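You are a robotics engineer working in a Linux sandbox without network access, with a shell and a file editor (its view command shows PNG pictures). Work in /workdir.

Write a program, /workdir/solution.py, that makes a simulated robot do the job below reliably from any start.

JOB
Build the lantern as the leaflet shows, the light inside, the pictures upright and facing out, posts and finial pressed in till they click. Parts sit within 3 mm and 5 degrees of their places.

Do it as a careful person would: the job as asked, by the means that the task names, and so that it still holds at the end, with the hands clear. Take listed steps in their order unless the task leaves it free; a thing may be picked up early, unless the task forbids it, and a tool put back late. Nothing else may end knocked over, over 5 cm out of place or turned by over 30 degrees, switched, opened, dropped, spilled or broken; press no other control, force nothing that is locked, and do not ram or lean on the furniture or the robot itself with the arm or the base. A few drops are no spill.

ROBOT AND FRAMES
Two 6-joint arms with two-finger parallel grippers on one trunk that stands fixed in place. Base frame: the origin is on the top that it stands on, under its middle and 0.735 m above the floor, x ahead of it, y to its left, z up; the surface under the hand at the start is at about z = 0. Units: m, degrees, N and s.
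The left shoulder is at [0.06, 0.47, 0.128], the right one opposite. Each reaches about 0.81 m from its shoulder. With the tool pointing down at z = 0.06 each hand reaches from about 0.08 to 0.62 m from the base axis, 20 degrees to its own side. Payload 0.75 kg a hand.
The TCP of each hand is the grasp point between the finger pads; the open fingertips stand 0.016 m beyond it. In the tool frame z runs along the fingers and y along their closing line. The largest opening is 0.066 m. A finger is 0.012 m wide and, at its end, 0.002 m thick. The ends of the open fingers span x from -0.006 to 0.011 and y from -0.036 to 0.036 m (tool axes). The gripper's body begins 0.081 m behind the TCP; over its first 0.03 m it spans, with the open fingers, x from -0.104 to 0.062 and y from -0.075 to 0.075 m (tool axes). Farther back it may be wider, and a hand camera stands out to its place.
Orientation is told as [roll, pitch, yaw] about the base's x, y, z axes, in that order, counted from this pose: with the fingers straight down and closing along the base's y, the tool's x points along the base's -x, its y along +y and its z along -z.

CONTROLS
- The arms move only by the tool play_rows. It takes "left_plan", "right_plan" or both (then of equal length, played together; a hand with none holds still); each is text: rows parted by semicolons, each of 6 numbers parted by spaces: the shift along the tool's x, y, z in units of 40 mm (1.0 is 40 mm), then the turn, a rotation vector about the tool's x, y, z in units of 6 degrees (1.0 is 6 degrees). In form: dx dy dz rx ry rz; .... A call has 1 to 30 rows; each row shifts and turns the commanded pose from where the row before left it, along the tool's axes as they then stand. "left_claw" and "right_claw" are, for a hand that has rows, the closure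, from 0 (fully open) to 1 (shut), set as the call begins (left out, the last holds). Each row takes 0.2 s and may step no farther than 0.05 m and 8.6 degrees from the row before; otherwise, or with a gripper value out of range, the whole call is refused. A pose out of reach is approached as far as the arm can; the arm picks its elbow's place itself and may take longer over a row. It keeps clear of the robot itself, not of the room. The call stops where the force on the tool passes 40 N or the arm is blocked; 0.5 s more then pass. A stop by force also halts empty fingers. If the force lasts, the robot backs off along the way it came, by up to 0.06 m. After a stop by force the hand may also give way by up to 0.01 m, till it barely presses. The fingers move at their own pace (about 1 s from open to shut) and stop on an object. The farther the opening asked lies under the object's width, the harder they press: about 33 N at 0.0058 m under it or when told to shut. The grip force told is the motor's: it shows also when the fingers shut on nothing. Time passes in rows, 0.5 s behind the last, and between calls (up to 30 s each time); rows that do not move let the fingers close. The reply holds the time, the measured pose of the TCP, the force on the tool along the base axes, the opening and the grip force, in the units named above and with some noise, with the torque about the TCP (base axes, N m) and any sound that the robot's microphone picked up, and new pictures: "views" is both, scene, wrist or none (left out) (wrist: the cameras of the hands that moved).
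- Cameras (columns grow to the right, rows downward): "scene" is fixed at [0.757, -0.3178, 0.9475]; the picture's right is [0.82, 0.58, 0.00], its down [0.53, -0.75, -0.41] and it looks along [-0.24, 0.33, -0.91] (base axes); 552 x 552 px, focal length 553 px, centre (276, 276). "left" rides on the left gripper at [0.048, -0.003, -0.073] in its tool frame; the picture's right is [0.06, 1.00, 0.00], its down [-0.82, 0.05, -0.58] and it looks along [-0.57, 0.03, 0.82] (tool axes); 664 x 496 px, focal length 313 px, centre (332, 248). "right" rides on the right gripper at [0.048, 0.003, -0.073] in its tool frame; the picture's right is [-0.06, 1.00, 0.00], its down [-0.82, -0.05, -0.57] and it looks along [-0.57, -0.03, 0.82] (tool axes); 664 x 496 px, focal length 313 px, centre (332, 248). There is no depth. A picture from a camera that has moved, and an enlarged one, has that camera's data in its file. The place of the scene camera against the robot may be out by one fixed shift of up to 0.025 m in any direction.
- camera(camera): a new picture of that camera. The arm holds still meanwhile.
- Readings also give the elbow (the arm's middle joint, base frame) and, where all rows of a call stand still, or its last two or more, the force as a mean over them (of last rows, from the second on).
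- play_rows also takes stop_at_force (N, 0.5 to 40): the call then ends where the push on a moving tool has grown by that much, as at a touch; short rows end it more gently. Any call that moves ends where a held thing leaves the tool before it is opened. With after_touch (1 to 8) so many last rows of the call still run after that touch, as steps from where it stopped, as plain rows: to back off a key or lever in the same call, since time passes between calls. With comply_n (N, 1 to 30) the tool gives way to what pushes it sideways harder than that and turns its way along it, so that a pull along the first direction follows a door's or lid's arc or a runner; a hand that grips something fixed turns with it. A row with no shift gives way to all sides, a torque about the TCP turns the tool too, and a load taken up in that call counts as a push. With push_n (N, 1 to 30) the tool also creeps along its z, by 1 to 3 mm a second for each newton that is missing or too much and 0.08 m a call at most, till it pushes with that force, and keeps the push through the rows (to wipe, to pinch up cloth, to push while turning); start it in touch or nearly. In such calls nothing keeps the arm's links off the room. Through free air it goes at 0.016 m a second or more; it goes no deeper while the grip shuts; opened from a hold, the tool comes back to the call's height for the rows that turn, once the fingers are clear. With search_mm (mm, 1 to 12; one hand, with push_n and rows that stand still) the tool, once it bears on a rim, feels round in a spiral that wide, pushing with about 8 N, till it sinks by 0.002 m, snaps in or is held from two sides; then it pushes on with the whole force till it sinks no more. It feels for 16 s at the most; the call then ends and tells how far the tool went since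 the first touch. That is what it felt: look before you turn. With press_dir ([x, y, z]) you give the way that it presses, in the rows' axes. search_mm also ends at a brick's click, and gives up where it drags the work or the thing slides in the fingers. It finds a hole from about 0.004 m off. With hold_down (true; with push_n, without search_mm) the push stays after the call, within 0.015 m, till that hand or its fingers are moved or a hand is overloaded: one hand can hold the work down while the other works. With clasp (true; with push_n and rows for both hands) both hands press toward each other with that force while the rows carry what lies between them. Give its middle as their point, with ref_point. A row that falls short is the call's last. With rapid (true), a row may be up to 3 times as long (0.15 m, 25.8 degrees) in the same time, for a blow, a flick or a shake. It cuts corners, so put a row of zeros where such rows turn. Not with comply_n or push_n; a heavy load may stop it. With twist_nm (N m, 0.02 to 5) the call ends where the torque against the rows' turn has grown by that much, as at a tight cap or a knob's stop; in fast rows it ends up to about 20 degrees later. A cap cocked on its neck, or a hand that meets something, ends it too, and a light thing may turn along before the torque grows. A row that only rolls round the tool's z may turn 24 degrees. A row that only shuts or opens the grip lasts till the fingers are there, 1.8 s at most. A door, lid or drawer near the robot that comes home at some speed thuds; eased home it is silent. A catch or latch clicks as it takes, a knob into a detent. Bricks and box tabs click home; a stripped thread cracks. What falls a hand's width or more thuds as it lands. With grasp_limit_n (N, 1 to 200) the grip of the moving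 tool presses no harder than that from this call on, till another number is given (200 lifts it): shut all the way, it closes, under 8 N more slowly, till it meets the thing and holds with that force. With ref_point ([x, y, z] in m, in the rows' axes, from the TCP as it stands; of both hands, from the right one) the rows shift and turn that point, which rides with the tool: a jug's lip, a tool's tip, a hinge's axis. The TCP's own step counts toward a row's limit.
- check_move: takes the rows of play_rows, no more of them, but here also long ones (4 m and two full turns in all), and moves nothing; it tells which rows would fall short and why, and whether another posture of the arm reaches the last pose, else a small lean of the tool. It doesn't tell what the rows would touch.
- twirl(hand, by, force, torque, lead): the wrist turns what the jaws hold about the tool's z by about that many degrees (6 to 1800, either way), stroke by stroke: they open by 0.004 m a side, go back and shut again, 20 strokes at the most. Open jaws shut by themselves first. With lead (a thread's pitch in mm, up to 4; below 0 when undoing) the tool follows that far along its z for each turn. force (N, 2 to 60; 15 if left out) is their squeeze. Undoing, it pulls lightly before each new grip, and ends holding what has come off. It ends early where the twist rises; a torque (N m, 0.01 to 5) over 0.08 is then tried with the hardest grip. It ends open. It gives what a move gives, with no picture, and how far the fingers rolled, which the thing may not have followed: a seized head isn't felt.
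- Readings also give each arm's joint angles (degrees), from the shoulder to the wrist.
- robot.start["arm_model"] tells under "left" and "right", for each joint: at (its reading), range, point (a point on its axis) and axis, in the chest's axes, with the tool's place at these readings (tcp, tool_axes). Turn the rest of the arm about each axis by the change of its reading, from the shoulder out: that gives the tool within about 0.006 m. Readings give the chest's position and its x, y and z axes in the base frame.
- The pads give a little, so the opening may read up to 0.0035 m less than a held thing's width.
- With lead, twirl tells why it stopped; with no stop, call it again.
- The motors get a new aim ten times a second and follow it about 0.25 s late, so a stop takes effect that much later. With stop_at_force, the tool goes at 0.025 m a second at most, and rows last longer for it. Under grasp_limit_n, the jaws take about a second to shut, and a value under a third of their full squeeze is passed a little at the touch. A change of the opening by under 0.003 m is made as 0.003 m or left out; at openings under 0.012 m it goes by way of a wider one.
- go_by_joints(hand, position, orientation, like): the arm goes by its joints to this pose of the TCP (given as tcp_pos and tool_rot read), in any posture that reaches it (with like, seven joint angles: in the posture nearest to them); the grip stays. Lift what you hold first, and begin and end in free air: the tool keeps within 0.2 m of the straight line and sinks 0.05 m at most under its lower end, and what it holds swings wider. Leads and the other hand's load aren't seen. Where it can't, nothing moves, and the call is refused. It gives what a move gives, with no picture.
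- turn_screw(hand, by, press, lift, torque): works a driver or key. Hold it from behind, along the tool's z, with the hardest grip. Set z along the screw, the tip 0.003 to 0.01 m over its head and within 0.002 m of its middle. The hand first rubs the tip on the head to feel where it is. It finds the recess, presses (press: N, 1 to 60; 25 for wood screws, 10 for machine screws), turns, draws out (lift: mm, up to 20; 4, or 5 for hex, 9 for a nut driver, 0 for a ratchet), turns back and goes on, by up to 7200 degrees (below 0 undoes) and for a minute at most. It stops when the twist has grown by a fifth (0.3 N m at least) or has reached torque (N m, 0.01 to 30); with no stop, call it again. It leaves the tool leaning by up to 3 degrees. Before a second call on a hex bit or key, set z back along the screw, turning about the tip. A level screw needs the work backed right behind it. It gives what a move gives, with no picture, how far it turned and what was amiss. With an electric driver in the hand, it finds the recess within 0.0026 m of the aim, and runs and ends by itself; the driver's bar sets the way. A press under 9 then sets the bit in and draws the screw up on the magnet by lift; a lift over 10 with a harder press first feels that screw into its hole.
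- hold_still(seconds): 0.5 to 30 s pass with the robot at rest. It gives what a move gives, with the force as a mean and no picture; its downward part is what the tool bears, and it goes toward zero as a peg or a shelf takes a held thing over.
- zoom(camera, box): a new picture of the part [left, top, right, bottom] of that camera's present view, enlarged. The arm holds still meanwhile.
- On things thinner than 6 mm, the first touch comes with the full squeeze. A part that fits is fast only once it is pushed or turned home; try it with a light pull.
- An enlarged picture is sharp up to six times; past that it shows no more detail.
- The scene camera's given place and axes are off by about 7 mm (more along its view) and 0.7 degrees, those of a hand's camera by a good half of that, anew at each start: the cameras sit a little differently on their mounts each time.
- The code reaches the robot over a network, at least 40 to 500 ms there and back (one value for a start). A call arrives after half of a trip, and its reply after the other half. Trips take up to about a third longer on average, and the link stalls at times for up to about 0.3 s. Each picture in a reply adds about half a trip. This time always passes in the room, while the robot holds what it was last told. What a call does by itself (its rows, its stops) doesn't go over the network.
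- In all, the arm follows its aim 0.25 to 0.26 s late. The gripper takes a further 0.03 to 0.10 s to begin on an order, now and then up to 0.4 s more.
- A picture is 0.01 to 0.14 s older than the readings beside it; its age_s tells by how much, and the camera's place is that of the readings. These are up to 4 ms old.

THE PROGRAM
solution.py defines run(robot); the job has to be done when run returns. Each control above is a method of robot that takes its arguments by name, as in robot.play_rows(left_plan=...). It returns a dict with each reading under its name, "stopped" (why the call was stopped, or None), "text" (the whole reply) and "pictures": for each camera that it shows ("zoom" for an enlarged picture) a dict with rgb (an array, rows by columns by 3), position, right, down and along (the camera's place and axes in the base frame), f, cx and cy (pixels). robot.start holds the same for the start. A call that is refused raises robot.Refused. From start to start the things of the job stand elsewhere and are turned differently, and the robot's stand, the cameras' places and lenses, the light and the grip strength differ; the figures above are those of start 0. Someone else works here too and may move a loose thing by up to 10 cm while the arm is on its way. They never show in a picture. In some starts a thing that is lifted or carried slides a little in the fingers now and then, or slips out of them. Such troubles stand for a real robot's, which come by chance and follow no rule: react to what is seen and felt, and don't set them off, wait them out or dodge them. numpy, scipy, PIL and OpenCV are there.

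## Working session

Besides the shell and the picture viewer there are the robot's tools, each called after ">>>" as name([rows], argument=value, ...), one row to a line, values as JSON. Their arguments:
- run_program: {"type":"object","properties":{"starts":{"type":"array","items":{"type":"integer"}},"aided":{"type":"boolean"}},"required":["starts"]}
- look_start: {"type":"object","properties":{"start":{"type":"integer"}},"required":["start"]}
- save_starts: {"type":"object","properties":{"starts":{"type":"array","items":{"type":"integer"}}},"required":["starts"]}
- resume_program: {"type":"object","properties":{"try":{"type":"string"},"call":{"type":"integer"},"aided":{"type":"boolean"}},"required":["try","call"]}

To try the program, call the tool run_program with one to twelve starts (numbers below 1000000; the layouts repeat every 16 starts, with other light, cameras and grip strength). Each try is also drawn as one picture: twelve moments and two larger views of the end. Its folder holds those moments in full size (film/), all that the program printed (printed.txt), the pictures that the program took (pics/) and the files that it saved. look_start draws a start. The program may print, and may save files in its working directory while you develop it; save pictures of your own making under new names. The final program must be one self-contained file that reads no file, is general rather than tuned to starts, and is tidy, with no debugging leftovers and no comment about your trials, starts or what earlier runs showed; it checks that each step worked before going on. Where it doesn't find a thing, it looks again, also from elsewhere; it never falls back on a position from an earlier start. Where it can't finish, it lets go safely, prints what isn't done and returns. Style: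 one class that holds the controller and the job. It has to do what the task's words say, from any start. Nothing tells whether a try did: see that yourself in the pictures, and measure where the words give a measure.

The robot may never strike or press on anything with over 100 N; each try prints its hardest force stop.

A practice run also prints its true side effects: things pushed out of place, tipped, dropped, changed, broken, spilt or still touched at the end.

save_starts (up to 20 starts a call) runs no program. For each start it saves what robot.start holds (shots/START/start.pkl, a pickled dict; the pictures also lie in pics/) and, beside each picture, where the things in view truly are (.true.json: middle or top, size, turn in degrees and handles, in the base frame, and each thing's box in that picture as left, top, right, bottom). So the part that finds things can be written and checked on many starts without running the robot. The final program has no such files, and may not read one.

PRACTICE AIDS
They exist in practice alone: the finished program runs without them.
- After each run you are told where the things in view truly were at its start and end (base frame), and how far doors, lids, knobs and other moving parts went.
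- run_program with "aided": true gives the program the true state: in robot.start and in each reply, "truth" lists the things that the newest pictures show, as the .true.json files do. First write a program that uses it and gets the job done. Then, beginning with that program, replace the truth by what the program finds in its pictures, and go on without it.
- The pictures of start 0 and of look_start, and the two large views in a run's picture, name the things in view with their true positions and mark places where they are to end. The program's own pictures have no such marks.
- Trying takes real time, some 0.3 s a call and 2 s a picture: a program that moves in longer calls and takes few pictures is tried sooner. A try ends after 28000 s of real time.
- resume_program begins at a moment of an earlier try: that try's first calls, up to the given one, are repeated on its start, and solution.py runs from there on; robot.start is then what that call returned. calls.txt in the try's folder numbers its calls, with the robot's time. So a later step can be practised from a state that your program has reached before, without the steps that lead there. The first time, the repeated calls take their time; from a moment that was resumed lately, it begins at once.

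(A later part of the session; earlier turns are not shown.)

```bash
cd /workdir && cat src/e_arm.py src/f_robot.py
```

```text
# ---------------------------------------------------------------- the arm

UPPER, CRANK, FORE, HAND = np.hypot(0.3, 0.06), np.arctan2(0.06, 0.3), 0.3, 0.2
LOWEST = np.array([-100, -60, 27, -140, 18, -168]) * DEG
HIGHEST = np.array([100, 67, 150, 140, 121, 168]) * DEG
LEVER = np.array([0.6, 0.6, 0.45, 0.22, 0.22, 0.1])
STIFFNESS = np.array([43, 265, 227, 78, 37, 10.4])
FRICTION = np.array([0.25, 0.7, 0.45, 0.15, 0.17, 0.28]) * DEG
RUN_UP = np.array([0.45, 0.4, 0.6, 1.0, 1.0, 1.0]) * DEG


def chain(shoulder, q):
    """The tool's pose, and a point and the direction of each joint's axis."""
    swing = about_z(q[0])
    fore = swing @ about_y(q[1] + q[2])
    elbow = shoulder + UPPER * swing @ about_y(q[1] + CRANK)[:, 2]
    wrist = elbow + FORE * fore[:, 2]
    rolled = fore @ about_z(q[3])
    rot = rolled @ about_y(q[4]) @ about_z(q[5])
    points = np.array([shoulder, shoulder, elbow, wrist, wrist, wrist])
    axes = np.array([Z, swing[:, 1], swing[:, 1], fore[:, 2], rolled[:, 1], rot[:, 2]])
    return pose(wrist + HAND * rot[:, 2], rot), points, axes


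def jacobian(shoulder, q):
    tool, points, axes = chain(shoulder, q)
    return np.c_[np.cross(axes, tool[:3, 3] - points), axes].T


def joints_for(shoulder, tool, near=None):
    """Joint angles for a tool pose, elbow up; beyond reach the arm is simply stretched."""
    wrist = tool[:3, 3] - HAND * tool[:3, 2] - shoulder
    bend = np.arccos(np.clip((wrist @ wrist - UPPER ** 2 - FORE ** 2) / (2 * UPPER * FORE), -1, 1))
    lean = np.arctan2(np.hypot(*wrist[:2]), wrist[2]) - np.arctan2(FORE * np.sin(bend), UPPER + FORE * np.cos(bend))
    swing = np.arctan2(wrist[1], wrist[0])
    m = (about_z(swing) @ about_y(lean + bend)).T @ tool[:3, :3]
    q = np.array([swing, lean - CRANK, bend + CRANK, np.arctan2(m[1, 2], m[0, 2]),
                  np.arccos(np.clip(m[2, 2], -1, 1)), np.arctan2(m[2, 1], -m[2, 0])])
    return q if near is None else near + (q - near + np.pi) % (2 * np.pi) - np.pi


def in_range(q, margin=0.0):
    return bool((q > LOWEST + margin).all() and (q < HIGHEST - margin).all())


def weight_levers(shoulder, q):
    """The moment of the arm's own weight about each joint, in N m."""
    tool, points, axes = chain(shoulder, q)
    places = np.array([(points[1] + points[2]) / 2, (points[2] + points[3]) / 2,
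                       apply(tool, (-0.01, 0, -0.12))])
    loads = np.array([0.72, 0.62, 0.52])[:, None] * -9.8 * Z
    borne = (0, 0, 1, 2, 2, 2)
    return np.array([axes[j] @ np.cross(places[borne[j]:] - points[j], loads[borne[j]:]).sum(axis=0)
                     for j in range(6)])


def row_text(poses):
    rows = []
    for a, b in zip(poses, poses[1:]):
        step = inverse(a) @ b
        rows.append(" ".join("%.5f" % v for v in np.r_[step[:3, 3] / 0.04, turn_vector(step[:3, :3]) / (6 * DEG)]))
    return ";".join(rows)


def arm_balls(shoulder, q, balls):
    """The hand's balls and some along the two links, in the world."""
    tool, points, _ = chain(shoulder, q)
    shares = np.linspace(0, 1, 6)[1:, None]
    links = np.vstack([points[1] + shares * (points[2] - points[1]), points[2] + shares * (points[3] - points[2])])
    return np.vstack([placed(tool, balls), np.c_[links, np.full(len(links), 0.037)]])


def span(a, b):
    """About how far the hand goes between two sets of joint angles."""
    return np.linalg.norm((b - a) * LEVER)


# ---------------------------------------------------------------- learning an arm's errors

def nearness(a, b, width):
    return np.exp(-0.5 * cdist(a * LEVER, b * LEVER, "sqeuclidean") / width ** 2)


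def posture(shoulder, q, mileage):
    """The ways in which the true tool pose may differ from the read one: everywhere, nearby, by play."""
    rates, whole = jacobian(shoulder, q), pivoted(chain(shoulder, q)[0][:3, 3] - shoulder)
    return SimpleNamespace(
        q=q, mileage=mileage,
        everywhere=np.c_[whole @ np.sqrt(spread(12, 0.5)), rates * 1.5 * DEG,
                         rates * weight_levers(shoulder, q) * 0.2 * DEG],
        nearby=np.c_[rates * 0.6 * DEG, np.sqrt(spread(1.5, 0.3))],
        play=np.c_[rates * 0.1 * DEG, np.sqrt(spread(0.3, 0.05))])


def stacked(postures):
    return SimpleNamespace(**{key: np.vstack([getattr(p, key) for p in postures]) for key in vars(postures[0])})


def kinship(a, b):
    """Covariance between the reading errors at two stacks of postures."""
    each = np.ones((6, 6))
    return (a.everywhere @ b.everywhere.T + a.nearby @ b.nearby.T * np.kron(nearness(a.q, b.q, 0.15), each)
            + a.play @ b.play.T * np.kron(np.exp(-np.abs(a.mileage - b.mileage.T) / 0.01), each))


def error_model(sights):
    """Regression over sights: (posture, error seen there, its covariance)."""
    postures, errors, noises = zip(*sights)
    postures = stacked(postures)
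    weights = np.linalg.inv(kinship(postures, postures) + block_diag(*noises))
    return SimpleNamespace(postures=postures, weights=weights, gains=weights @ np.concatenate(errors))


def reading_error(model, at):
    """The step from the read tool pose to the true one, and its covariance."""
    at = stacked([at])
    if model is None:
        return np.zeros(6), kinship(at, at)
    kin = kinship(at, model.postures)
    return kin @ model.gains, kinship(at, at) - kin @ model.weights @ kin.T


def leads(shoulder, seen, qs, sides):
    """How far each joint's aim has to lead its angle, at rest after moving to these sides.

    seen holds earlier (angles, sides, leads); a side of 0 marks a joint that told nothing.
    """
    count = len(seen)
    angles = np.array([s[0] for s in seen] + list(qs))
    signs = np.array([s[1] for s in seen] + list(sides))
    sag = np.array([weight_levers(shoulder, q) for q in angles]) / STIFFNESS
    result = signs * FRICTION - sag
    close, closest = (nearness(angles, angles[:count], width) for width in (0.15, 0.015))
    for j in range(6):
        use = np.flatnonzero(signs[:count, j])
        if len(use):
            side, load = signs[:, j], sag[:, j] / DEG
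            terms = np.c_[0.3 + 0 * side, 0.4 * load, 0.25 * side, 0.2 * side * np.abs(load)]
            alike = np.outer(side, side[use])
            kin = (terms @ terms[use].T + close[:, use] * (0.12 ** 2 + 0.08 ** 2 * alike)
                   + closest[:, use] * 0.08 ** 2 * (1 + alike))
            missed = np.array([seen[k][2][j] for k in use]) - result[use, j]
            result[count:, j] += kin[count:] @ np.linalg.solve(kin[use] + 0.1 ** 2 * np.eye(len(use)), missed)
    return result[count:]


def eased(count):
    """Shares of a way that starts and ends slowly, in steps of at most 1 / count."""
    steps = np.r_[0.3, 0.7, np.ones(max(int(np.ceil(count - 2.1)), 0)), 0.7, 0.3, 0.1]
    return np.cumsum(steps) / steps.sum()


def strain(q):
    """How awkward a posture is."""
    bend, wrist = (q[2] - CRANK) / DEG, q[4] / DEG
    return (max(50 - bend, 0) / 20) ** 2 + (max(45 - wrist, 0) / 20) ** 2 + (max(abs(q[3]) / DEG - 70, 0) / 40) ** 2


# ---------------------------------------------------------------- the controller and the job

def tool_reading(state, name):
    rot = Rotation.from_euler("xyz", state[name + "_tool_rot"], degrees=True)
    return pose(state[name + "_tcp_pos"], rot.as_matrix() @ DOWN)


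def camera_reading(picture):
    rot = Rotation.from_matrix(np.c_[picture["right"], picture["down"], picture["along"]])
    return pose(picture["position"], rot.as_matrix())


def camera_node(name, picture, parent, mm, deg):
    at = camera_reading(picture) if parent is None else inverse(parent.at) @ camera_reading(picture)
    axes = np.kron(np.eye(2), at[:3, :3])
    return node(name, at, parent=parent, cov=axes @ spread(mm, deg) @ axes.T, wide=view_of(picture, None))


def new_arm(start, name):
    tool = node(name, tool_reading(start, name), cov=None)
    chest = pose(start["chest position"], np.transpose(start["chest axes"]))
    shoulder = apply(chest, start["arm_model"][name]["point"][1])
    fingers = [node("finger", np.eye(4), finger_mesh(side, backs), tool, tracked=backs[0] < 30, masks=True, side=side)
               for side in (1, -1) for backs in ((25, 0), (97, 65, 42, 28, 25))]
    return SimpleNamespace(
        name=name, tool=tool, shoulder=shoulder, fingers=fingers,
        palm=node("palm", np.eye(4), PALM, tool, tracked=False, masks=True),
        lens=node("lens", np.eye(4), LENS, tool, tracked=False, masks=True),
        forearm=node("forearm", np.eye(4), FOREARM, tracked=False, masks=True),
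        camera=camera_node(name, start["pictures"][name], tool, (3, 3, 6), 0.4),
        q=joints_for(shoulder, tool.at), aim=None, side=np.zeros(6), edge=np.zeros(6),
        mileage=0.0, rests=[], sights=[], errors=None, held=None)


class LanternBuilder:
    """Moves the arms, keeps a model of the table up to date from the pictures, and builds the lantern."""

    def __init__(self, robot):
        self.robot = robot
        self.state = dict(robot.start)
        self.dice = np.random.default_rng(0)
        self.arms = [new_arm(robot.start, name) for name in HANDS]
        self.scene = camera_node("scene", robot.start["pictures"]["scene"], None, (8, 8, 14), 0.9)
        self.things, self.fitting = [], None
        self.heading, self.shunned, self.daring = None, [], 0.0
        self.set_kit()
        self.sense()

    # ------------------------------------------------------------ readings

    def call(self, control, **arguments):
        try:
            reply = getattr(self.robot, control)(**arguments)
        except self.robot.Refused as refusal:
            raise RuntimeError(f"{control} was refused: {refusal}") from None
        heard = str(reply.get("heard"))
        if self.fitting and ("snap" in heard or "pop" in heard):
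            self.fitting.clicked = "pop" not in heard
        self.state.update(reply)
        self.sense()
        return reply

    def sense(self):
        for arm in self.arms:
            arm.read, arm.gap = tool_reading(self.state, arm.name), self.state[arm.name + "_finger_gap"]
            arm.force = np.array(self.state[arm.name + "_contact_force"])
            q = joints_for(arm.shoulder, arm.read)
            arm.mileage, arm.q = arm.mileage + span(arm.q, q), q
            error, arm.tool.cov = self.error_at(arm, q)
            arm.tool.at = nudged(arm.read, error)
            for finger in arm.fingers:
                finger.at = pose(Y * finger.side * arm.gap / 2)
            points = chain(arm.shoulder, q)[1]
            arm.forearm.at = pose(points[2], about_z(q[0]) @ about_y(q[1] + q[2]))

    def error_at(self, arm, q):
        return reading_error(arm.errors, posture(arm.shoulder, q, arm.mileage + span(arm.q, q)))

    def joints_to_read(self, arm, tool):
        """The joint angles that the arm will read when its tool truly has this pose."""
        q = joints_for(arm.shoulder, tool)
        for _ in range(3):
            q = joints_for(arm.shoulder, nudged(tool, -self.error_at(arm, q)[0]), q)
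        return q

    def other(self, arm):
        return self.arms[arm is self.arms[0]]

    # ------------------------------------------------------------ moving the joints

    def jump(self, arm, q):
        """Gives the arm an absolute aim, from which rows can then be counted."""
        tool = chain(arm.shoulder, q)[0]
        angles = Rotation.from_matrix(tool[:3, :3] @ DOWN).as_euler("xyz", degrees=True)
        self.call("go_by_joints", hand=arm.name, position=tool[:3, 3].tolist(), orientation=angles.tolist())
        arm.aim, arm.side = q, np.zeros(6)

    def play(self, arm, aims, **options):
        """Plays joint aims as rows, split where they would be too long; tells why they were stopped, if they were."""
        rows = [arm.aim]
        for aim in aims:
            last = rows[-1]
            step = step_between(chain(arm.shoulder, last)[0], chain(arm.shoulder, aim)[0])
            count = 1 + int(max(np.linalg.norm(step[:3]) / 0.046, np.linalg.norm(step[3:]) / (8 * DEG)))
            rows += [last + (aim - last) * (k + 1) / count for k in range(count)]
        for first in range(0, len(rows) - 1, 30):
            part = rows[first:first + 31]
            options[arm.name + "_plan"] = row_text([chain(arm.shoulder, q)[0] for q in part])
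            reply = self.call("play_rows", **options)
            arm.aim = part[-1]
            if reply["stopped"]:
                self.jump(arm, self.idle_aim(arm))
                return reply["stopped"]
        return None

    def drive(self, arm, path, free=True):
        """Leads the read joint angles along a path, allowing for each joint's sag and friction.

        Where the hand ends in free air, the leads that the joints needed are noted for next time.
        """
        here, side, run, sides = arm.q, arm.side, np.zeros(6), []
        for q in path:
            moving = np.abs(q - here) > np.where(np.sign(q - here) == side, 0.02, 0.07) * DEG
            heading = np.where(moving, np.sign(q - here), side)
            run = np.where(heading == side, run, 0) + moving * np.abs(q - here)
            here, side = np.where(moving, q, here), heading
            sides.append(side)
        lead = leads(arm.shoulder, arm.rests, [arm.q, *path], [arm.side, *sides])
        gone = np.cumsum(np.abs(np.diff([arm.q, *path], axis=0)), axis=0)
        unturned = np.cumprod(np.array(sides) * arm.side > 0, axis=0)
        aims = path + lead[1:] + (arm.edge - lead[0]) * unturned * np.exp(-gone / (2 * DEG))
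        aims[:, 2] = np.maximum(aims[:, 2], CRANK + 5 * DEG)
        stopped = self.play(arm, aims)
        if stopped:
            raise RuntimeError(f"the {arm.name} arm was {stopped}")
        arm.side, arm.edge = side, arm.aim - (arm.q if free else path[-1])
        if free:
            arm.rests = (arm.rests + [(arm.q, side * (run > 0.3 * DEG), arm.edge)])[-120:]

    @staticmethod
    def idle_aim(arm):
        return arm.q + leads(arm.shoulder, arm.rests, [arm.q], [np.zeros(6)])[0]

    def rest(self, arm):
        """Takes the lead off the joints, so that they do not creep on."""
        self.play(arm, [self.idle_aim(arm)])
        arm.side = np.zeros(6)

    def claw(self, arm, gap):
        self.play(arm, [arm.aim], **{arm.name + "_claw": float(np.clip(1 - gap / WIDEST, 0, 1))})

    def line(self, arm, start, end, step):
        """Joint angles along a straight way between two true tool poses."""
        way = step_between(start, end)
        shares = eased(max(np.linalg.norm(way[:3]), 0.15 * np.linalg.norm(way[3:])) / step)
        return np.array([self.joints_to_read(arm, nudged(start, way * share)) for share in shares])

    def glide(self, arm, tool, step=0.012, free=True):
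        """Moves the tool straight to a true pose."""
        self.drive(arm, self.line(arm, arm.tool.at, tool, step), free)

    def land(self, arm, tool, onward=()):
        """Comes down to a true pose with every joint sliding, which ends the same way each time.

        From there the tool goes on through the onward poses, where it may touch something.
        """
        goal = self.joints_to_read(arm, tool)
        run = goal - self.joints_to_read(arm, shifted(tool, Z * 0.014))
        run = np.where(run < -0.05 * DEG, -1, 1) * np.maximum(np.abs(run), RUN_UP)
        path = [(arm.q + goal - run) / 2, goal - run, goal - run, *(goal - np.outer(1 - eased(4), run))]
        self.drive(arm, np.array(path + [self.joints_to_read(arm, at) for at in onward]), free=not onward)

    def press(self, arm, forces):
        """Pushes straight down at the fingertips with one force after the other, till the part clicks."""
        rates = jacobian(arm.shoulder, arm.q)
        torques = -(rates[:3] + np.cross(rates[3:].T, arm.read[:3, :3] @ PINCH).T)[2]
        start = arm.q + leads(arm.shoulder, arm.rests, [arm.q], [np.clip(torques / 0.1, -1, 1)])[0]
        for force in forces:
            aim = start + force * torques / STIFFNESS
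            if self.play(arm, [(arm.aim + aim) / 2, aim, aim]) or self.fitting.clicked:
                break
        self.play(arm, [(arm.aim + self.idle_aim(arm)) / 2, self.idle_aim(arm)])
        arm.side = np.zeros(6)

    # ------------------------------------------------------------ keeping clear

    def balls_of(self, arm, gap=None, held=True):
        balls = hand_balls(arm.gap if gap is None else gap)
        balls[:, 3] += 0.02 * np.maximum(-balls[:, 2], 0)
        return np.vstack([balls, placed(arm.held.at, part_balls(arm.held))]) if arm.held and held else balls

    def filled(self, arm, tool=None):
        """The balls that the arm fills at a true tool pose, or where it is."""
        q = joints_for(arm.shoulder, arm.tool.at if tool is None else tool)
        return arm_balls(arm.shoulder, q, self.balls_of(arm))

    def space(self, arm, without=(), gap=None, held=True, others=None):
        """What the arm has to keep clear of; `others` are balls, the other arm's if not given."""
        without = [*without, *(each.held for each in self.arms)]
        things = [item for item in self.things if not any(item is other for other in without)]
        return SimpleNamespace(arm=arm, boxes=boxes_of(things), balls=self.balls_of(arm, gap, held),
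                               others=self.filled(self.other(arm)) if others is None else others)

    @staticmethod
    def rooms(space, q):
        """How far the arm is from the table, from the other arm and from each box."""
        balls = arm_balls(space.arm.shoulder, q, space.balls)
        other = gap_between(balls, space.others) - 0.008 if len(space.others) else 1.0
        return np.r_[(balls[:, 2] - balls[:, 3]).min(), other, all_gaps(balls, space.boxes).min(axis=0)]

    def room(self, space, q):
        return self.rooms(space, q).min()

    def cost(self, space, tool, least=1.5 * MM, ample=10 * MM):
        """How awkward and tight a true tool pose is; infinite where it cannot be taken."""
        arm, wrist, least = space.arm, tool[:3, 3] - HAND * tool[:3, 2], least - self.daring
        if wrist[2] < 0.05 or np.linalg.norm(wrist - arm.shoulder) > UPPER + FORE - 0.003:
            return np.inf
        q = joints_for(arm.shoulder, tool)
        room = self.room(space, q) if in_range(q) else -np.inf
        if room <= least:
            return np.inf
        read = joints_for(arm.shoulder, nudged(tool, -self.error_at(arm, q)[0]))
        tight = (max(ample - room, 0) / (ample - least)) ** 2
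        return strain(read) + 2 * tight + 2 * self.setbacks(arm, q, 0.04) if in_range(read) else np.inf

    def setbacks(self, arm, q, within):
        """How often the present step has gone wrong with the arm near these joint angles."""
        return sum(its_arm is arm and span(q, goal) < within for its_arm, goal in self.shunned)

    def route(self, space, start, goal, margin, headroom):
        """A way through joint space, found in a lazily checked road map.

        It keeps a margin from everything, except that it may near an end as close to a thing as that end is.
        """
        shoulder, ends = space.arm.shoulder, [(q, self.rooms(space, q) - 2 * MM) for q in (start, goal)]
        wanted = np.r_[margin + headroom, np.full(len(ends[0][1]) - 1, margin)]

        def clear(q):
            least = np.min([wanted] + [rooms + 0.2 * span(q, end) for end, rooms in ends], axis=0)
            return (self.rooms(space, q) >= least).all()

        def passable(a, b):
            shares = np.linspace(0, 1, 3 + int(span(a, b) / 0.01))[1:-1]
            return all(clear(a + (b - a) * s) for s in self.dice.permutation(shares))

        if passable(start, goal):
            return [start, goal]
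        above = [joints_for(shoulder, shifted(chain(shoulder, q)[0] @ pose(-Z * back), Z * rise))
                 for q in (start, goal) for back, rise in ((0, 0.04), (0, 0.1), (0.03, 0.03), (0.04, 0.1))]
        stops = [start, goal] + [q for q in above if in_range(q) and clear(q)]
        for scatter in (0.05, 0.08, 0.12, 0.2):
            for share in np.clip(self.dice.uniform(-0.3, 1.3, 70), 0, 1):
                aside = self.dice.normal(size=6) * 0.7 - (0, 1, 0, 0, 0, 0)
                q = start + (goal - start) * share + scatter * aside / LEVER
                if in_range(q) and clear(q):
                    stops.append(q)
            lengths, checked = cdist(stops * LEVER, stops * LEVER) + 0.06, set()
            for _ in range(250):
                far, before = dijkstra(lengths, indices=1, return_predecessors=True)
                if np.isinf(far[0]):
                    break
                way = [0]
                while way[-1] != 1:
                    way.append(before[way[-1]])
                for a, b in zip(way, way[1:]):
                    if (a, b) not in checked and not passable(stops[a], stops[b]):
                        lengths[a, b] = lengths[b, a] = np.inf
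                        break
                    checked.add((a, b))
                else:
                    return [stops[k] for k in way]
        return None

    def travel(self, arm, tool):
        """Takes the tool to a true pose by a clear way."""
        start, goal = joints_for(arm.shoulder, arm.tool.at), joints_for(arm.shoulder, tool)
        self.heading, space = (arm, goal), self.space(arm)
        way = self.route(space, start, goal, 0.025, HEADROOM) or self.route(space, start, goal, 0.008, 0)
        if way is None:
            raise RuntimeError(f"the {arm.name} arm has no clear way")
        path = []
        for a, b in zip(way, way[1:]):
            path += [a + (b - a) * s for s in eased(max(span(a, b) / 0.03, np.linalg.norm(b - a) / (7 * DEG)))]
        self.drive(arm, np.array([self.joints_to_read(arm, chain(arm.shoulder, q)[0]) for q in path]))

    @staticmethod
    def parking(arm):
        return pose(arm.shoulder + (0.3, 0, 0.13), DOWN)

    def park(self, arm):
        self.travel(arm, self.parking(arm))

    def make_way(self, arm, tools):
        """Sends the other arm off if it is near any of these tool poses."""
        other = self.other(arm)
        if min(gap_between(self.filled(arm, tool), self.filled(other)) for tool in tools) < 0.05:
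            self.park(other)
```

```bash
cd /workdir && cat src/g_sight.py
```

```text
    # ------------------------------------------------------------ looking

    def snap(self, camera, focus=None, radius=0.06):
        """A new view from a camera, enlarged round the focus if there is one."""
        if focus is not None:
            local, size = apply(inverse(world(camera)), focus), np.array(camera.wide.size)
            half = size * np.clip(radius * camera.wide.f / max(local[2], NEAR) / size.min(), 1 / 12, 1 / 2)
            middle = np.clip(pixels(camera.wide, local), half, size - half)
            box = np.round(np.r_[middle - half, middle + half]).astype(int).tolist()
            return view_of(self.call("zoom", camera=camera.name, box=box)["pictures"]["zoom"], camera)
        return view_of(self.call("camera", camera=camera.name)["pictures"][camera.name], camera)

    def close_ups(self, part, cameras, point=None):
        """Views of a part: whole ones from a hand that is at it, enlarged ones from farther off."""
        focus, views = apply(world(part), part.middle if point is None else point), []
        for camera in cameras:
            near = np.linalg.norm(world(camera)[:3, 3] - focus) < 0.16
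            views.append(self.snap(camera) if near else self.snap(camera, focus, part.radius + 0.04))
        return views

    def all_cameras(self):
        return [arm.camera for arm in self.arms] + [self.scene]

    def bodies(self):
        return self.things + [part for arm in self.arms for part in (*arm.fingers, arm.palm, arm.lens, arm.forearm)]

    def family(self, part):
        """A part with all that stands on it."""
        return [other for other in [self.base, *self.parts] if rides_on(other, part)]

    def measure(self, views, part=None, doubts=()):
        """Fits the hands, the cameras, the loose base and a part to the views, and learns the arms' errors."""
        bodies, base = self.bodies(), self.base
        frames = [arm.tool for arm in self.arms] + [self.scene, base] + ([part] if part else [])
        expected, before = [frame.at for frame in frames], [np.trace(arm.tool.cov) for arm in self.arms]
        self.scene.cov = self.scene.cov + spread(0.1, 0.02)
        base.cov = base.cov + doubt(base, 0.3, 0.3)
        for arm in self.arms:
            own = [view for view in views if view.camera is arm.camera]
            if own and np.trace(arm.tool.cov[:3, :3]) > (1.2 * MM) ** 2:
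                lock_on(own, bodies, arm.tool, [t for t in self.things if t is not arm.held], widening(arm.tool.cov))
        if np.trace(base.cov[:3, :3]) > (1.5 * MM) ** 2 and not base.lost:
            lock_on(views, bodies, base, self.family(base), widening(base.cov))
        if part:
            lock_on(views, bodies, part, [part], [doubt(part, *each) for each in doubts], part.good)
        result = fit(views, bodies, [(f, at, f.cov + spread(0.005, 0.001)) for f, at in zip(frames, expected)])
        share, length = support(result, self.family(base))
        if length > 60 and share < 0.6:
            for frame, at in zip(frames, expected):
                frame.at = at
            base.cov = base.cov + doubt(base, *JOLT)
            raise RuntimeError("the base is not where it was")
        for k, frame in enumerate(frames):
            frame.cov = result.cov[6 * k:6 * k + 6, 6 * k:6 * k + 6]
        for arm, unsure in zip(self.arms, before):
            if any(view.camera is arm.camera for view in views) and np.trace(arm.tool.cov) < 0.8 * unsure:
                error, noise = step_between(arm.read, arm.tool.at), arm.tool.cov + spread(0.05, 0.02)
                arm.sights = (arm.sights + [(posture(arm.shoulder, arm.q, arm.mileage), error, noise)])[-70:]
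                arm.errors = error_model(arm.sights)
        return result

    def sees(self, part, views, doubts):
        """Measures a part, and tells whether it is there; one that is hidden is taken to be."""
        expected = part.at
        if glance(views, self.bodies(), part, [part])[1] < HIDDEN:
            self.measure(views)
            return True
        there = evidence(*support(self.measure(views, part, doubts), [part])) > -1.5
        if not there:
            part.at = expected
        return there

    # ------------------------------------------------------------ watching with a free hand

    @staticmethod
    def lookouts(arm, focus):
        """Tool poses from which the hand's camera has the focus clear of its fingers."""
        mount = arm.camera.at
        sight = mount[:3, :3] @ unit((0, -0.33, 1))
        pitch = np.arctan2(sight[0], sight[2])
        for bearing, rise, distance, roll in itertools.product(
                range(0, 360, 15), (25, 35, 48, 62), (0.2, 0.27, 0.35), (0, 90, 180, 270)):
            rot = about_z(bearing * DEG) @ about_y((90 + rise) * DEG) @ about_z(roll * DEG)
            eye = focus - distance * rot[:, 2]
            rot = rot @ about_y(-pitch)
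            yield pose(eye - rot @ mount[:3, 3], rot)

    def watch(self, arm, focus, busy=()):
        """Puts the hand where its camera sees the focus past all things and past the other arm at its busy poses."""
        other, camera = self.other(arm), arm.camera
        crowd = np.vstack([self.filled(other, tool) for tool in [other.tool.at, *busy]])
        blinds = np.vstack([self.filled(other, tool) for tool in busy or [other.tool.at]])
        space, now = self.space(arm, others=crowd), joints_for(arm.shoulder, arm.tool.at)
        scene_line, tries, rated = unit(focus - self.scene.at[:3, 3]), [], []
        for tool in [arm.tool.at, *self.lookouts(arm, focus)]:
            q, eye = joints_for(arm.shoulder, tool), tool @ camera.at
            line, (u, v) = focus - eye[:3, 3], pixels(camera.wide, apply(inverse(eye), focus)) / camera.wide.size
            if in_range(q, 3 * DEG) and abs(u - 0.5) < 0.3 and 0.08 < v < 0.36 and line @ eye[:3, 2] > 0.1:
                effort = 0.3 * strain(q) + 0.8 * span(now, q) + 0.4 * (tool is not arm.tool.at)
                effort += self.setbacks(arm, q, 0.12)
                tries.append((effort + 2 * np.linalg.norm(line) + 3 * (unit(line) @ scene_line) ** 2, tool, q, line))
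        for cost, tool, q, line in sorted(tries, key=FIRST):
            if len(rated) > 5 and cost > min(rated, key=FIRST)[0]:
                break
            if self.room(space, q) > 0.035:
                ray = np.c_[focus - np.outer(np.linspace(0.03, 0.2, 18), unit(line)), np.zeros(18)]
                free = min(gaps(ray, space.boxes).min(), gap_between(ray, blinds) + 0.005)
                rated.append((cost + 3 * np.clip(1 - free / 0.012, 0, 1.5), tool))
        tool = min(rated, key=FIRST)[1] if rated else self.parking(arm)
        if tool is not arm.tool.at:
            self.travel(arm, tool)
            self.rest(arm)
            self.measure([self.snap(camera)])

    # ------------------------------------------------------------ finding the kit

    def set_kit(self):
        """Makes the model of the board and what stands on it; the leaflet's stand is a slope behind it.

        The panels lean loosely in their racks, so their edges are not used to measure anything else.
        """
        self.board = board = thing("board", np.eye(4))
        self.base = thing("base", pose(Z * 18 * MM), board)
        self.base.cov = doubt(self.base, 0.5, 0.5)
        self.posts = [thing("post", pose(np.r_[at, 11] * MM), board) for at in POST_HOLDERS]
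        self.panels = [thing("panel", pose(np.r_[at, 0] * MM), board) for at in PANEL_RACKS]
        for post, panel in zip(self.posts, self.panels):
            post.home, panel.home, panel.tracked = post.at, panel.at, False
        self.puck, self.roof, self.finial = (thing(name, np.eye(4), board) for name in ("puck", "roof", "finial"))
        self.parts = [self.puck, *self.posts, *self.panels, self.roof, self.finial]
        self.kit = [board, self.base, *self.posts, *self.panels]
        self.kit += [thing("holder", pose(np.r_[at, 0] * MM), board) for at in POST_HOLDERS + [FINIAL_HOLDER]]
        self.kit += [thing("rack", pose(np.r_[at, 0] * MM), board) for at in PANEL_RACKS]
        self.leaflet = thing("leaflet", pose((-0.195, 0, -BOARD_TOP), about_y(-27.5 * DEG)), board)

    def calibrate_camera(self, arm):
        """Finds how the hand's camera sits on its mount from the outline of the fingers."""
        camera, nominal, tries = arm.camera, arm.camera.at, []
        views = [view_of(self.robot.start["pictures"][arm.name], camera), self.snap(camera)]
        for seed in range(8):
            camera.at = nominal
            coarse(views, arm.fingers, camera, camera.cov * (1 + seed % 2), seed)
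            result = fit(views, arm.fingers, [(camera, nominal, camera.cov)], (12, 6, 4))
            tries.append((support(result, arm.fingers)[0], camera.at))
        camera.at = max(tries, key=FIRST)[1]

    def blobs(self, view, part):
        """Where patches of the part's colours lie that the model does not explain, the best in size first."""
        green, gold, wood = hues(view.rgb)
        light, bodies, camera, found = view.rgb.mean(axis=2), self.bodies(), world(view.camera), []
        shades = {GREEN: green, GOLD: gold * (light > 35),
                  WHITE: (1 - green) * (1 - wood) * (light > 1.2 * np.median(light))}
        drawn, leaflet = render(view, bodies), [k for k, body in enumerate(bodies) if body is self.leaflet]
        for tone, area in part.patches.items():
            explained = np.isin(drawn.tone, (tone, HOLE, GREY)) | np.isin(drawn.body, leaflet)
            mask = (shades[tone] > 0.5) & ~ndimage.binary_dilation(explained[drawn.face], iterations=2)
            if tone == WHITE:
                mask = ndimage.binary_opening(mask, iterations=2)
            labels, _ = ndimage.label(ndimage.binary_dilation(mask, iterations=2))
            for k, box in enumerate(ndimage.find_objects(labels)):
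                rows, columns = np.nonzero((labels[box] == k + 1) & mask[box])
                middle = columns.mean() + box[1].start, rows.mean() + box[0].start
                ray = camera[:3, :3] @ np.r_[(middle - view.centre) / view.f, 1]
                depth = (0.025 - camera[2, 3]) / min(ray[2], -1e-3)
                place, size = camera[:3, 3] + depth * ray, len(rows) * (depth / view.f) ** 2
                if 0.2 < place[0] < 0.74 and abs(place[1]) < 0.6 and area / 8 < size < area * 6:
                    found.append((abs(np.log(size / area)), place))
        return [place for _, place in sorted(found, key=FIRST)]

    def find_kit(self):
        """Finds the board by the green base on it, and ties the world frame to it."""
        board, kit = self.board, self.kit
        bodies, scene = self.bodies() + kit, (self.scene, self.scene.at, self.scene.cov)
        view, tries = self.snap(self.scene, (0.38, -0.04, 0), 0.45), []
        for place in self.blobs(view, self.base)[:5]:
            board.at = pose((*place[:2], BOARD_TOP))
            coarse([view], bodies, board, spread((12, 12, 8), (0.7, 0.7, 5)))
            tries.append((support(fit([view], bodies, [(board, board.at, spread(10, 2))]), kit)[0], board.at))
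        share, seen = max(tries, key=FIRST, default=(0, None))
        if share < 0.4:
            return False
        board.at = pose((*seen[:2, 3], BOARD_TOP), about_z(np.arctan2(seen[1, 0], seen[0, 0])))
        self.scene.at = board.at @ inverse(seen) @ self.scene.at
        on_table = board, board.at, spread((15, 15, 0.01), (0.01, 0.01, 6))
        self.scene.cov = fit([view], bodies, [scene, on_table]).cov[:6, :6]
        fit([view], bodies, [scene])
        self.things, leaflet = kit + [self.leaflet], self.leaflet
        if lock_on([view], self.bodies(), leaflet, [leaflet], widening(spread((15, 20, 1), (0.2, 0.5, 3))), 0.7) < 0.4:
            leaflet.boxes = leaflet.boxes + (0.015, 0, 0, 0.015, 0.03, 0, 0)
        leaflet.tracked = False
        return True

    def find_panel(self, panel):
        """Measures how a panel leans in its rack, and which way it faces."""
        view, = self.close_ups(panel, [self.scene])
        panel.tracked = True
        lock_on([view], self.bodies(), panel, [panel], [doubt(panel, *each) for each in LEANS], panel.good)
        self.face(panel, view)
        panel.home, panel.tracked = panel.at, False

    def face(self, panel, view):
        """Turns the model of a panel so that its x points out of the picture, if the view shows enough of a side."""
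        bodies = self.bodies()
        drawn = render(view, bodies)
        side = np.isin(drawn.body[drawn.face], [k for k, body in enumerate(bodies) if body is panel])
        light = view.rgb.mean(axis=2)[ndimage.binary_erosion(side, iterations=12)]
        if len(light) > 2000:
            pictured = np.percentile(light, 3) < 0.75 * np.percentile(light, 80)
            if pictured != ((inverse(world(panel)) @ world(view.camera))[0, 3] > 0):
                panel.at = panel.at @ pose(rot=about_z(np.pi))

    def find_hands(self):
        """Lets each hand look at the base from high up, and moves the world frame to where the arms have it."""
        for arm in self.arms:
            side = np.sign(arm.shoulder[1])
            rot = about_z(side * 90 * DEG) @ about_y(40 * DEG) @ about_z(np.pi) @ DOWN
            self.travel(arm, pose(self.board.at[:3, 3] + (-0.03, side * 0.17, 0.2), rot))
            self.measure([self.snap(arm.camera)])
        shift = np.mean([step_between(arm.tool.at, arm.read) for arm in self.arms], axis=0) * (1, 1, 0, 0, 0, 0)
        for frame in (self.board, self.scene):
            frame.at = nudged(frame.at, shift)
        for arm in self.arms:
            arm.sights = [(at, error + shift, noise) for at, error, noise in arm.sights]
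            arm.errors = error_model(arm.sights) if arm.sights else None
        self.sense()

    # ------------------------------------------------------------ finding loose parts

    def floors(self, part, place):
        """The heights of what a part may lie on at about this place: the table, the board or the base."""
        heights = [0]
        for under in (self.board, self.base):
            if under is not part and not under.lost:
                inset = (under.boxes[0, 3:5] - np.abs(apply(inverse(world(under)), place)[:2])).min()
                heights = heights * int(inset < 0.015) + [world(under)[2, 3]] * int(inset > -0.015)
        return heights

    def resting(self, part, place, eye):
        """The poses in which a part may rest on the line from an eye to a place, each with its slack."""
        for floor in self.floors(part, place):
            for tilt, height, yaws, slack in part.rests:
                middle = place + (eye - place) * (floor + height * MM - place[2]) / (eye - place)[2]
                for yaw in yaws:
                    at = pose(middle, about_z(yaw * DEG) @ about_y(tilt * DEG)) @ pose(-part.middle)
                    yield inverse(self.board.at) @ at, slack

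    def recognise(self, part, place, views):
        """Tries the ways a part can rest at about this place, keeps the likeliest, and tells the best support."""
        family, part.tracked, wide = self.family(part), True, 5 + 40 * part.radius
        bodies = [body for body in self.bodies() if not rides_on(body, part)] + family
        tools = [(arm.tool, arm.tool.at, arm.tool.cov) for arm in self.arms if arm.camera is views[0].camera]

        def tried(expected, slack):
            (mm, deg), part.at = slack, expected
            cov = doubt(part, (wide, wide, mm), (deg, deg, 14))
            coarse(views, bodies, part, cov)
            share, length = support(fit(views, bodies, [(part, expected, cov), *tools]), family)
            for tool, at, _ in tools:
                tool.at = at
            off = step_between(expected, part.at)
            odds = evidence(share, length) - (deg + off @ np.linalg.solve(cov, off)) / 4
            return odds, share * (length > HIDDEN), part.at, slack

        tries = [tried(*rest) for rest in self.resting(part, place, world(views[-1].camera)[:3, 3])]
        if part.name == "post":
            _, _, at, slack = max(tries, key=FIRST)
            tries.append(tried(at @ pose(2 * part.middle, turn(X * np.pi)), slack))
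        part.at, part.cov = max(tries, key=FIRST)[2], doubt(part, 2, 3)
        return max(share for _, share, _, _ in tries)

    def spot(self, part, views):
        """Looks for a loose part in the views, and enters it in the model if it is there."""
        self.things = [item for item in self.things if not rides_on(item, part)]
        part.parent, part.lost, tries = self.board, True, []
        for view, place in ((view, place) for view in views for place in self.blobs(view, part)[:4]):
            tries.append((self.recognise(part, place, [self.snap(view.camera, place, part.radius + 0.03)]), part.at))
            if tries[-1][0] > part.good:
                break
        share, part.at = max(tries, key=FIRST, default=(0, part.at))
        if sure(part, share):
            self.things += self.family(part)
            part.lost = part.studied = part.tracked = False

    def two_views(self, part):
        """Close views of where the model has a part, from the nearest free hand and from the scene camera."""
        place = apply(world(part), part.middle)
        arm = min(self.arms, key=lambda each: np.linalg.norm(place - each.shoulder) + bool(each.held))
        self.watch(arm, place)
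        return [self.snap(camera, place, part.radius + 0.03) for camera in (arm.camera, self.scene)]

    def study(self, part):
        """Looks at a part from a hand as well, since one view leaves its place and tilt in doubt."""
        views = self.two_views(part)
        part.lost, part.studied = not sure(part, self.recognise(part, apply(world(part), part.middle), views)), True
        for view in views * (part.name == "panel"):
            self.face(part, view)

    def haunts(self, part):
        """Where a lost part is looked for first: in and on a seat that it was taken to, and where it came from."""
        rises = () if part.seat is None else (0, 0.85 * part.entry)
        seats = [(self.base, shifted(part.seat, Z * rise)) for rise in rises]
        return seats if part.home is None else seats + [(self.board, part.home)]

    def retrace(self, part, parent, at):
        """Looks for a lost part at a pose, and enters it in the model if it is there."""
        self.things = [item for item in self.things if item is not part] + [part]
        part.parent, part.at, part.tracked = parent, at, False
        views = self.two_views(part)
        bodies, part.tracked = self.bodies(), True
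        lock_on(views, bodies, part, [part], [doubt(part, *each) for each in STRAYS[:2]], part.good)
        share, length = glance(views, bodies, part, [part])
        part.lost = not sure(part, share * (length > HIDDEN))
        part.seated = parent is self.base and not part.lost and self.sits(part)

    def scene_views(self):
        middle = self.board.at[:3, 3]
        return [self.snap(self.scene, middle + (0, side * 0.22, 0), 0.3) for side in (-1, 1)]

    def search_views(self):
        """Ever more views of the table: as it is, with the arms out of the way, then from the hands."""
        yield from self.scene_views()
        for arm in self.arms:
            self.park(arm)
        yield from self.scene_views()
        for out, ahead in itertools.product((0.26, 0.08), (0.1, -0.1)):
            for arm in self.arms:
                self.watch(arm, apply(self.board.at, (ahead, np.sign(arm.shoulder[1]) * out, 0)))
                yield self.snap(arm.camera)

    def in_place(self, part):
        """Whether the scene camera leaves the part where the model has it."""
        share, length = glance(self.close_ups(part, [self.scene]), self.bodies(), part, self.family(part))
        return length < 15 or share > 0.45

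    def review(self):
        """Checks that the loose things still lie where the model has them, and looks for those that do not."""
        for part in (self.base, self.puck, self.roof, self.finial):
            if part.parent is self.board and not part.lost:
                part.lost = not self.in_place(part)
        for part in (self.base, *self.parts):
            for parent, at in self.haunts(part):
                if part.lost:
                    self.retrace(part, parent, at)
            if part.lost:
                self.spot(part, self.search_views())
        for part in (self.base, *self.parts):
            if not part.studied:
                self.study(part)
```

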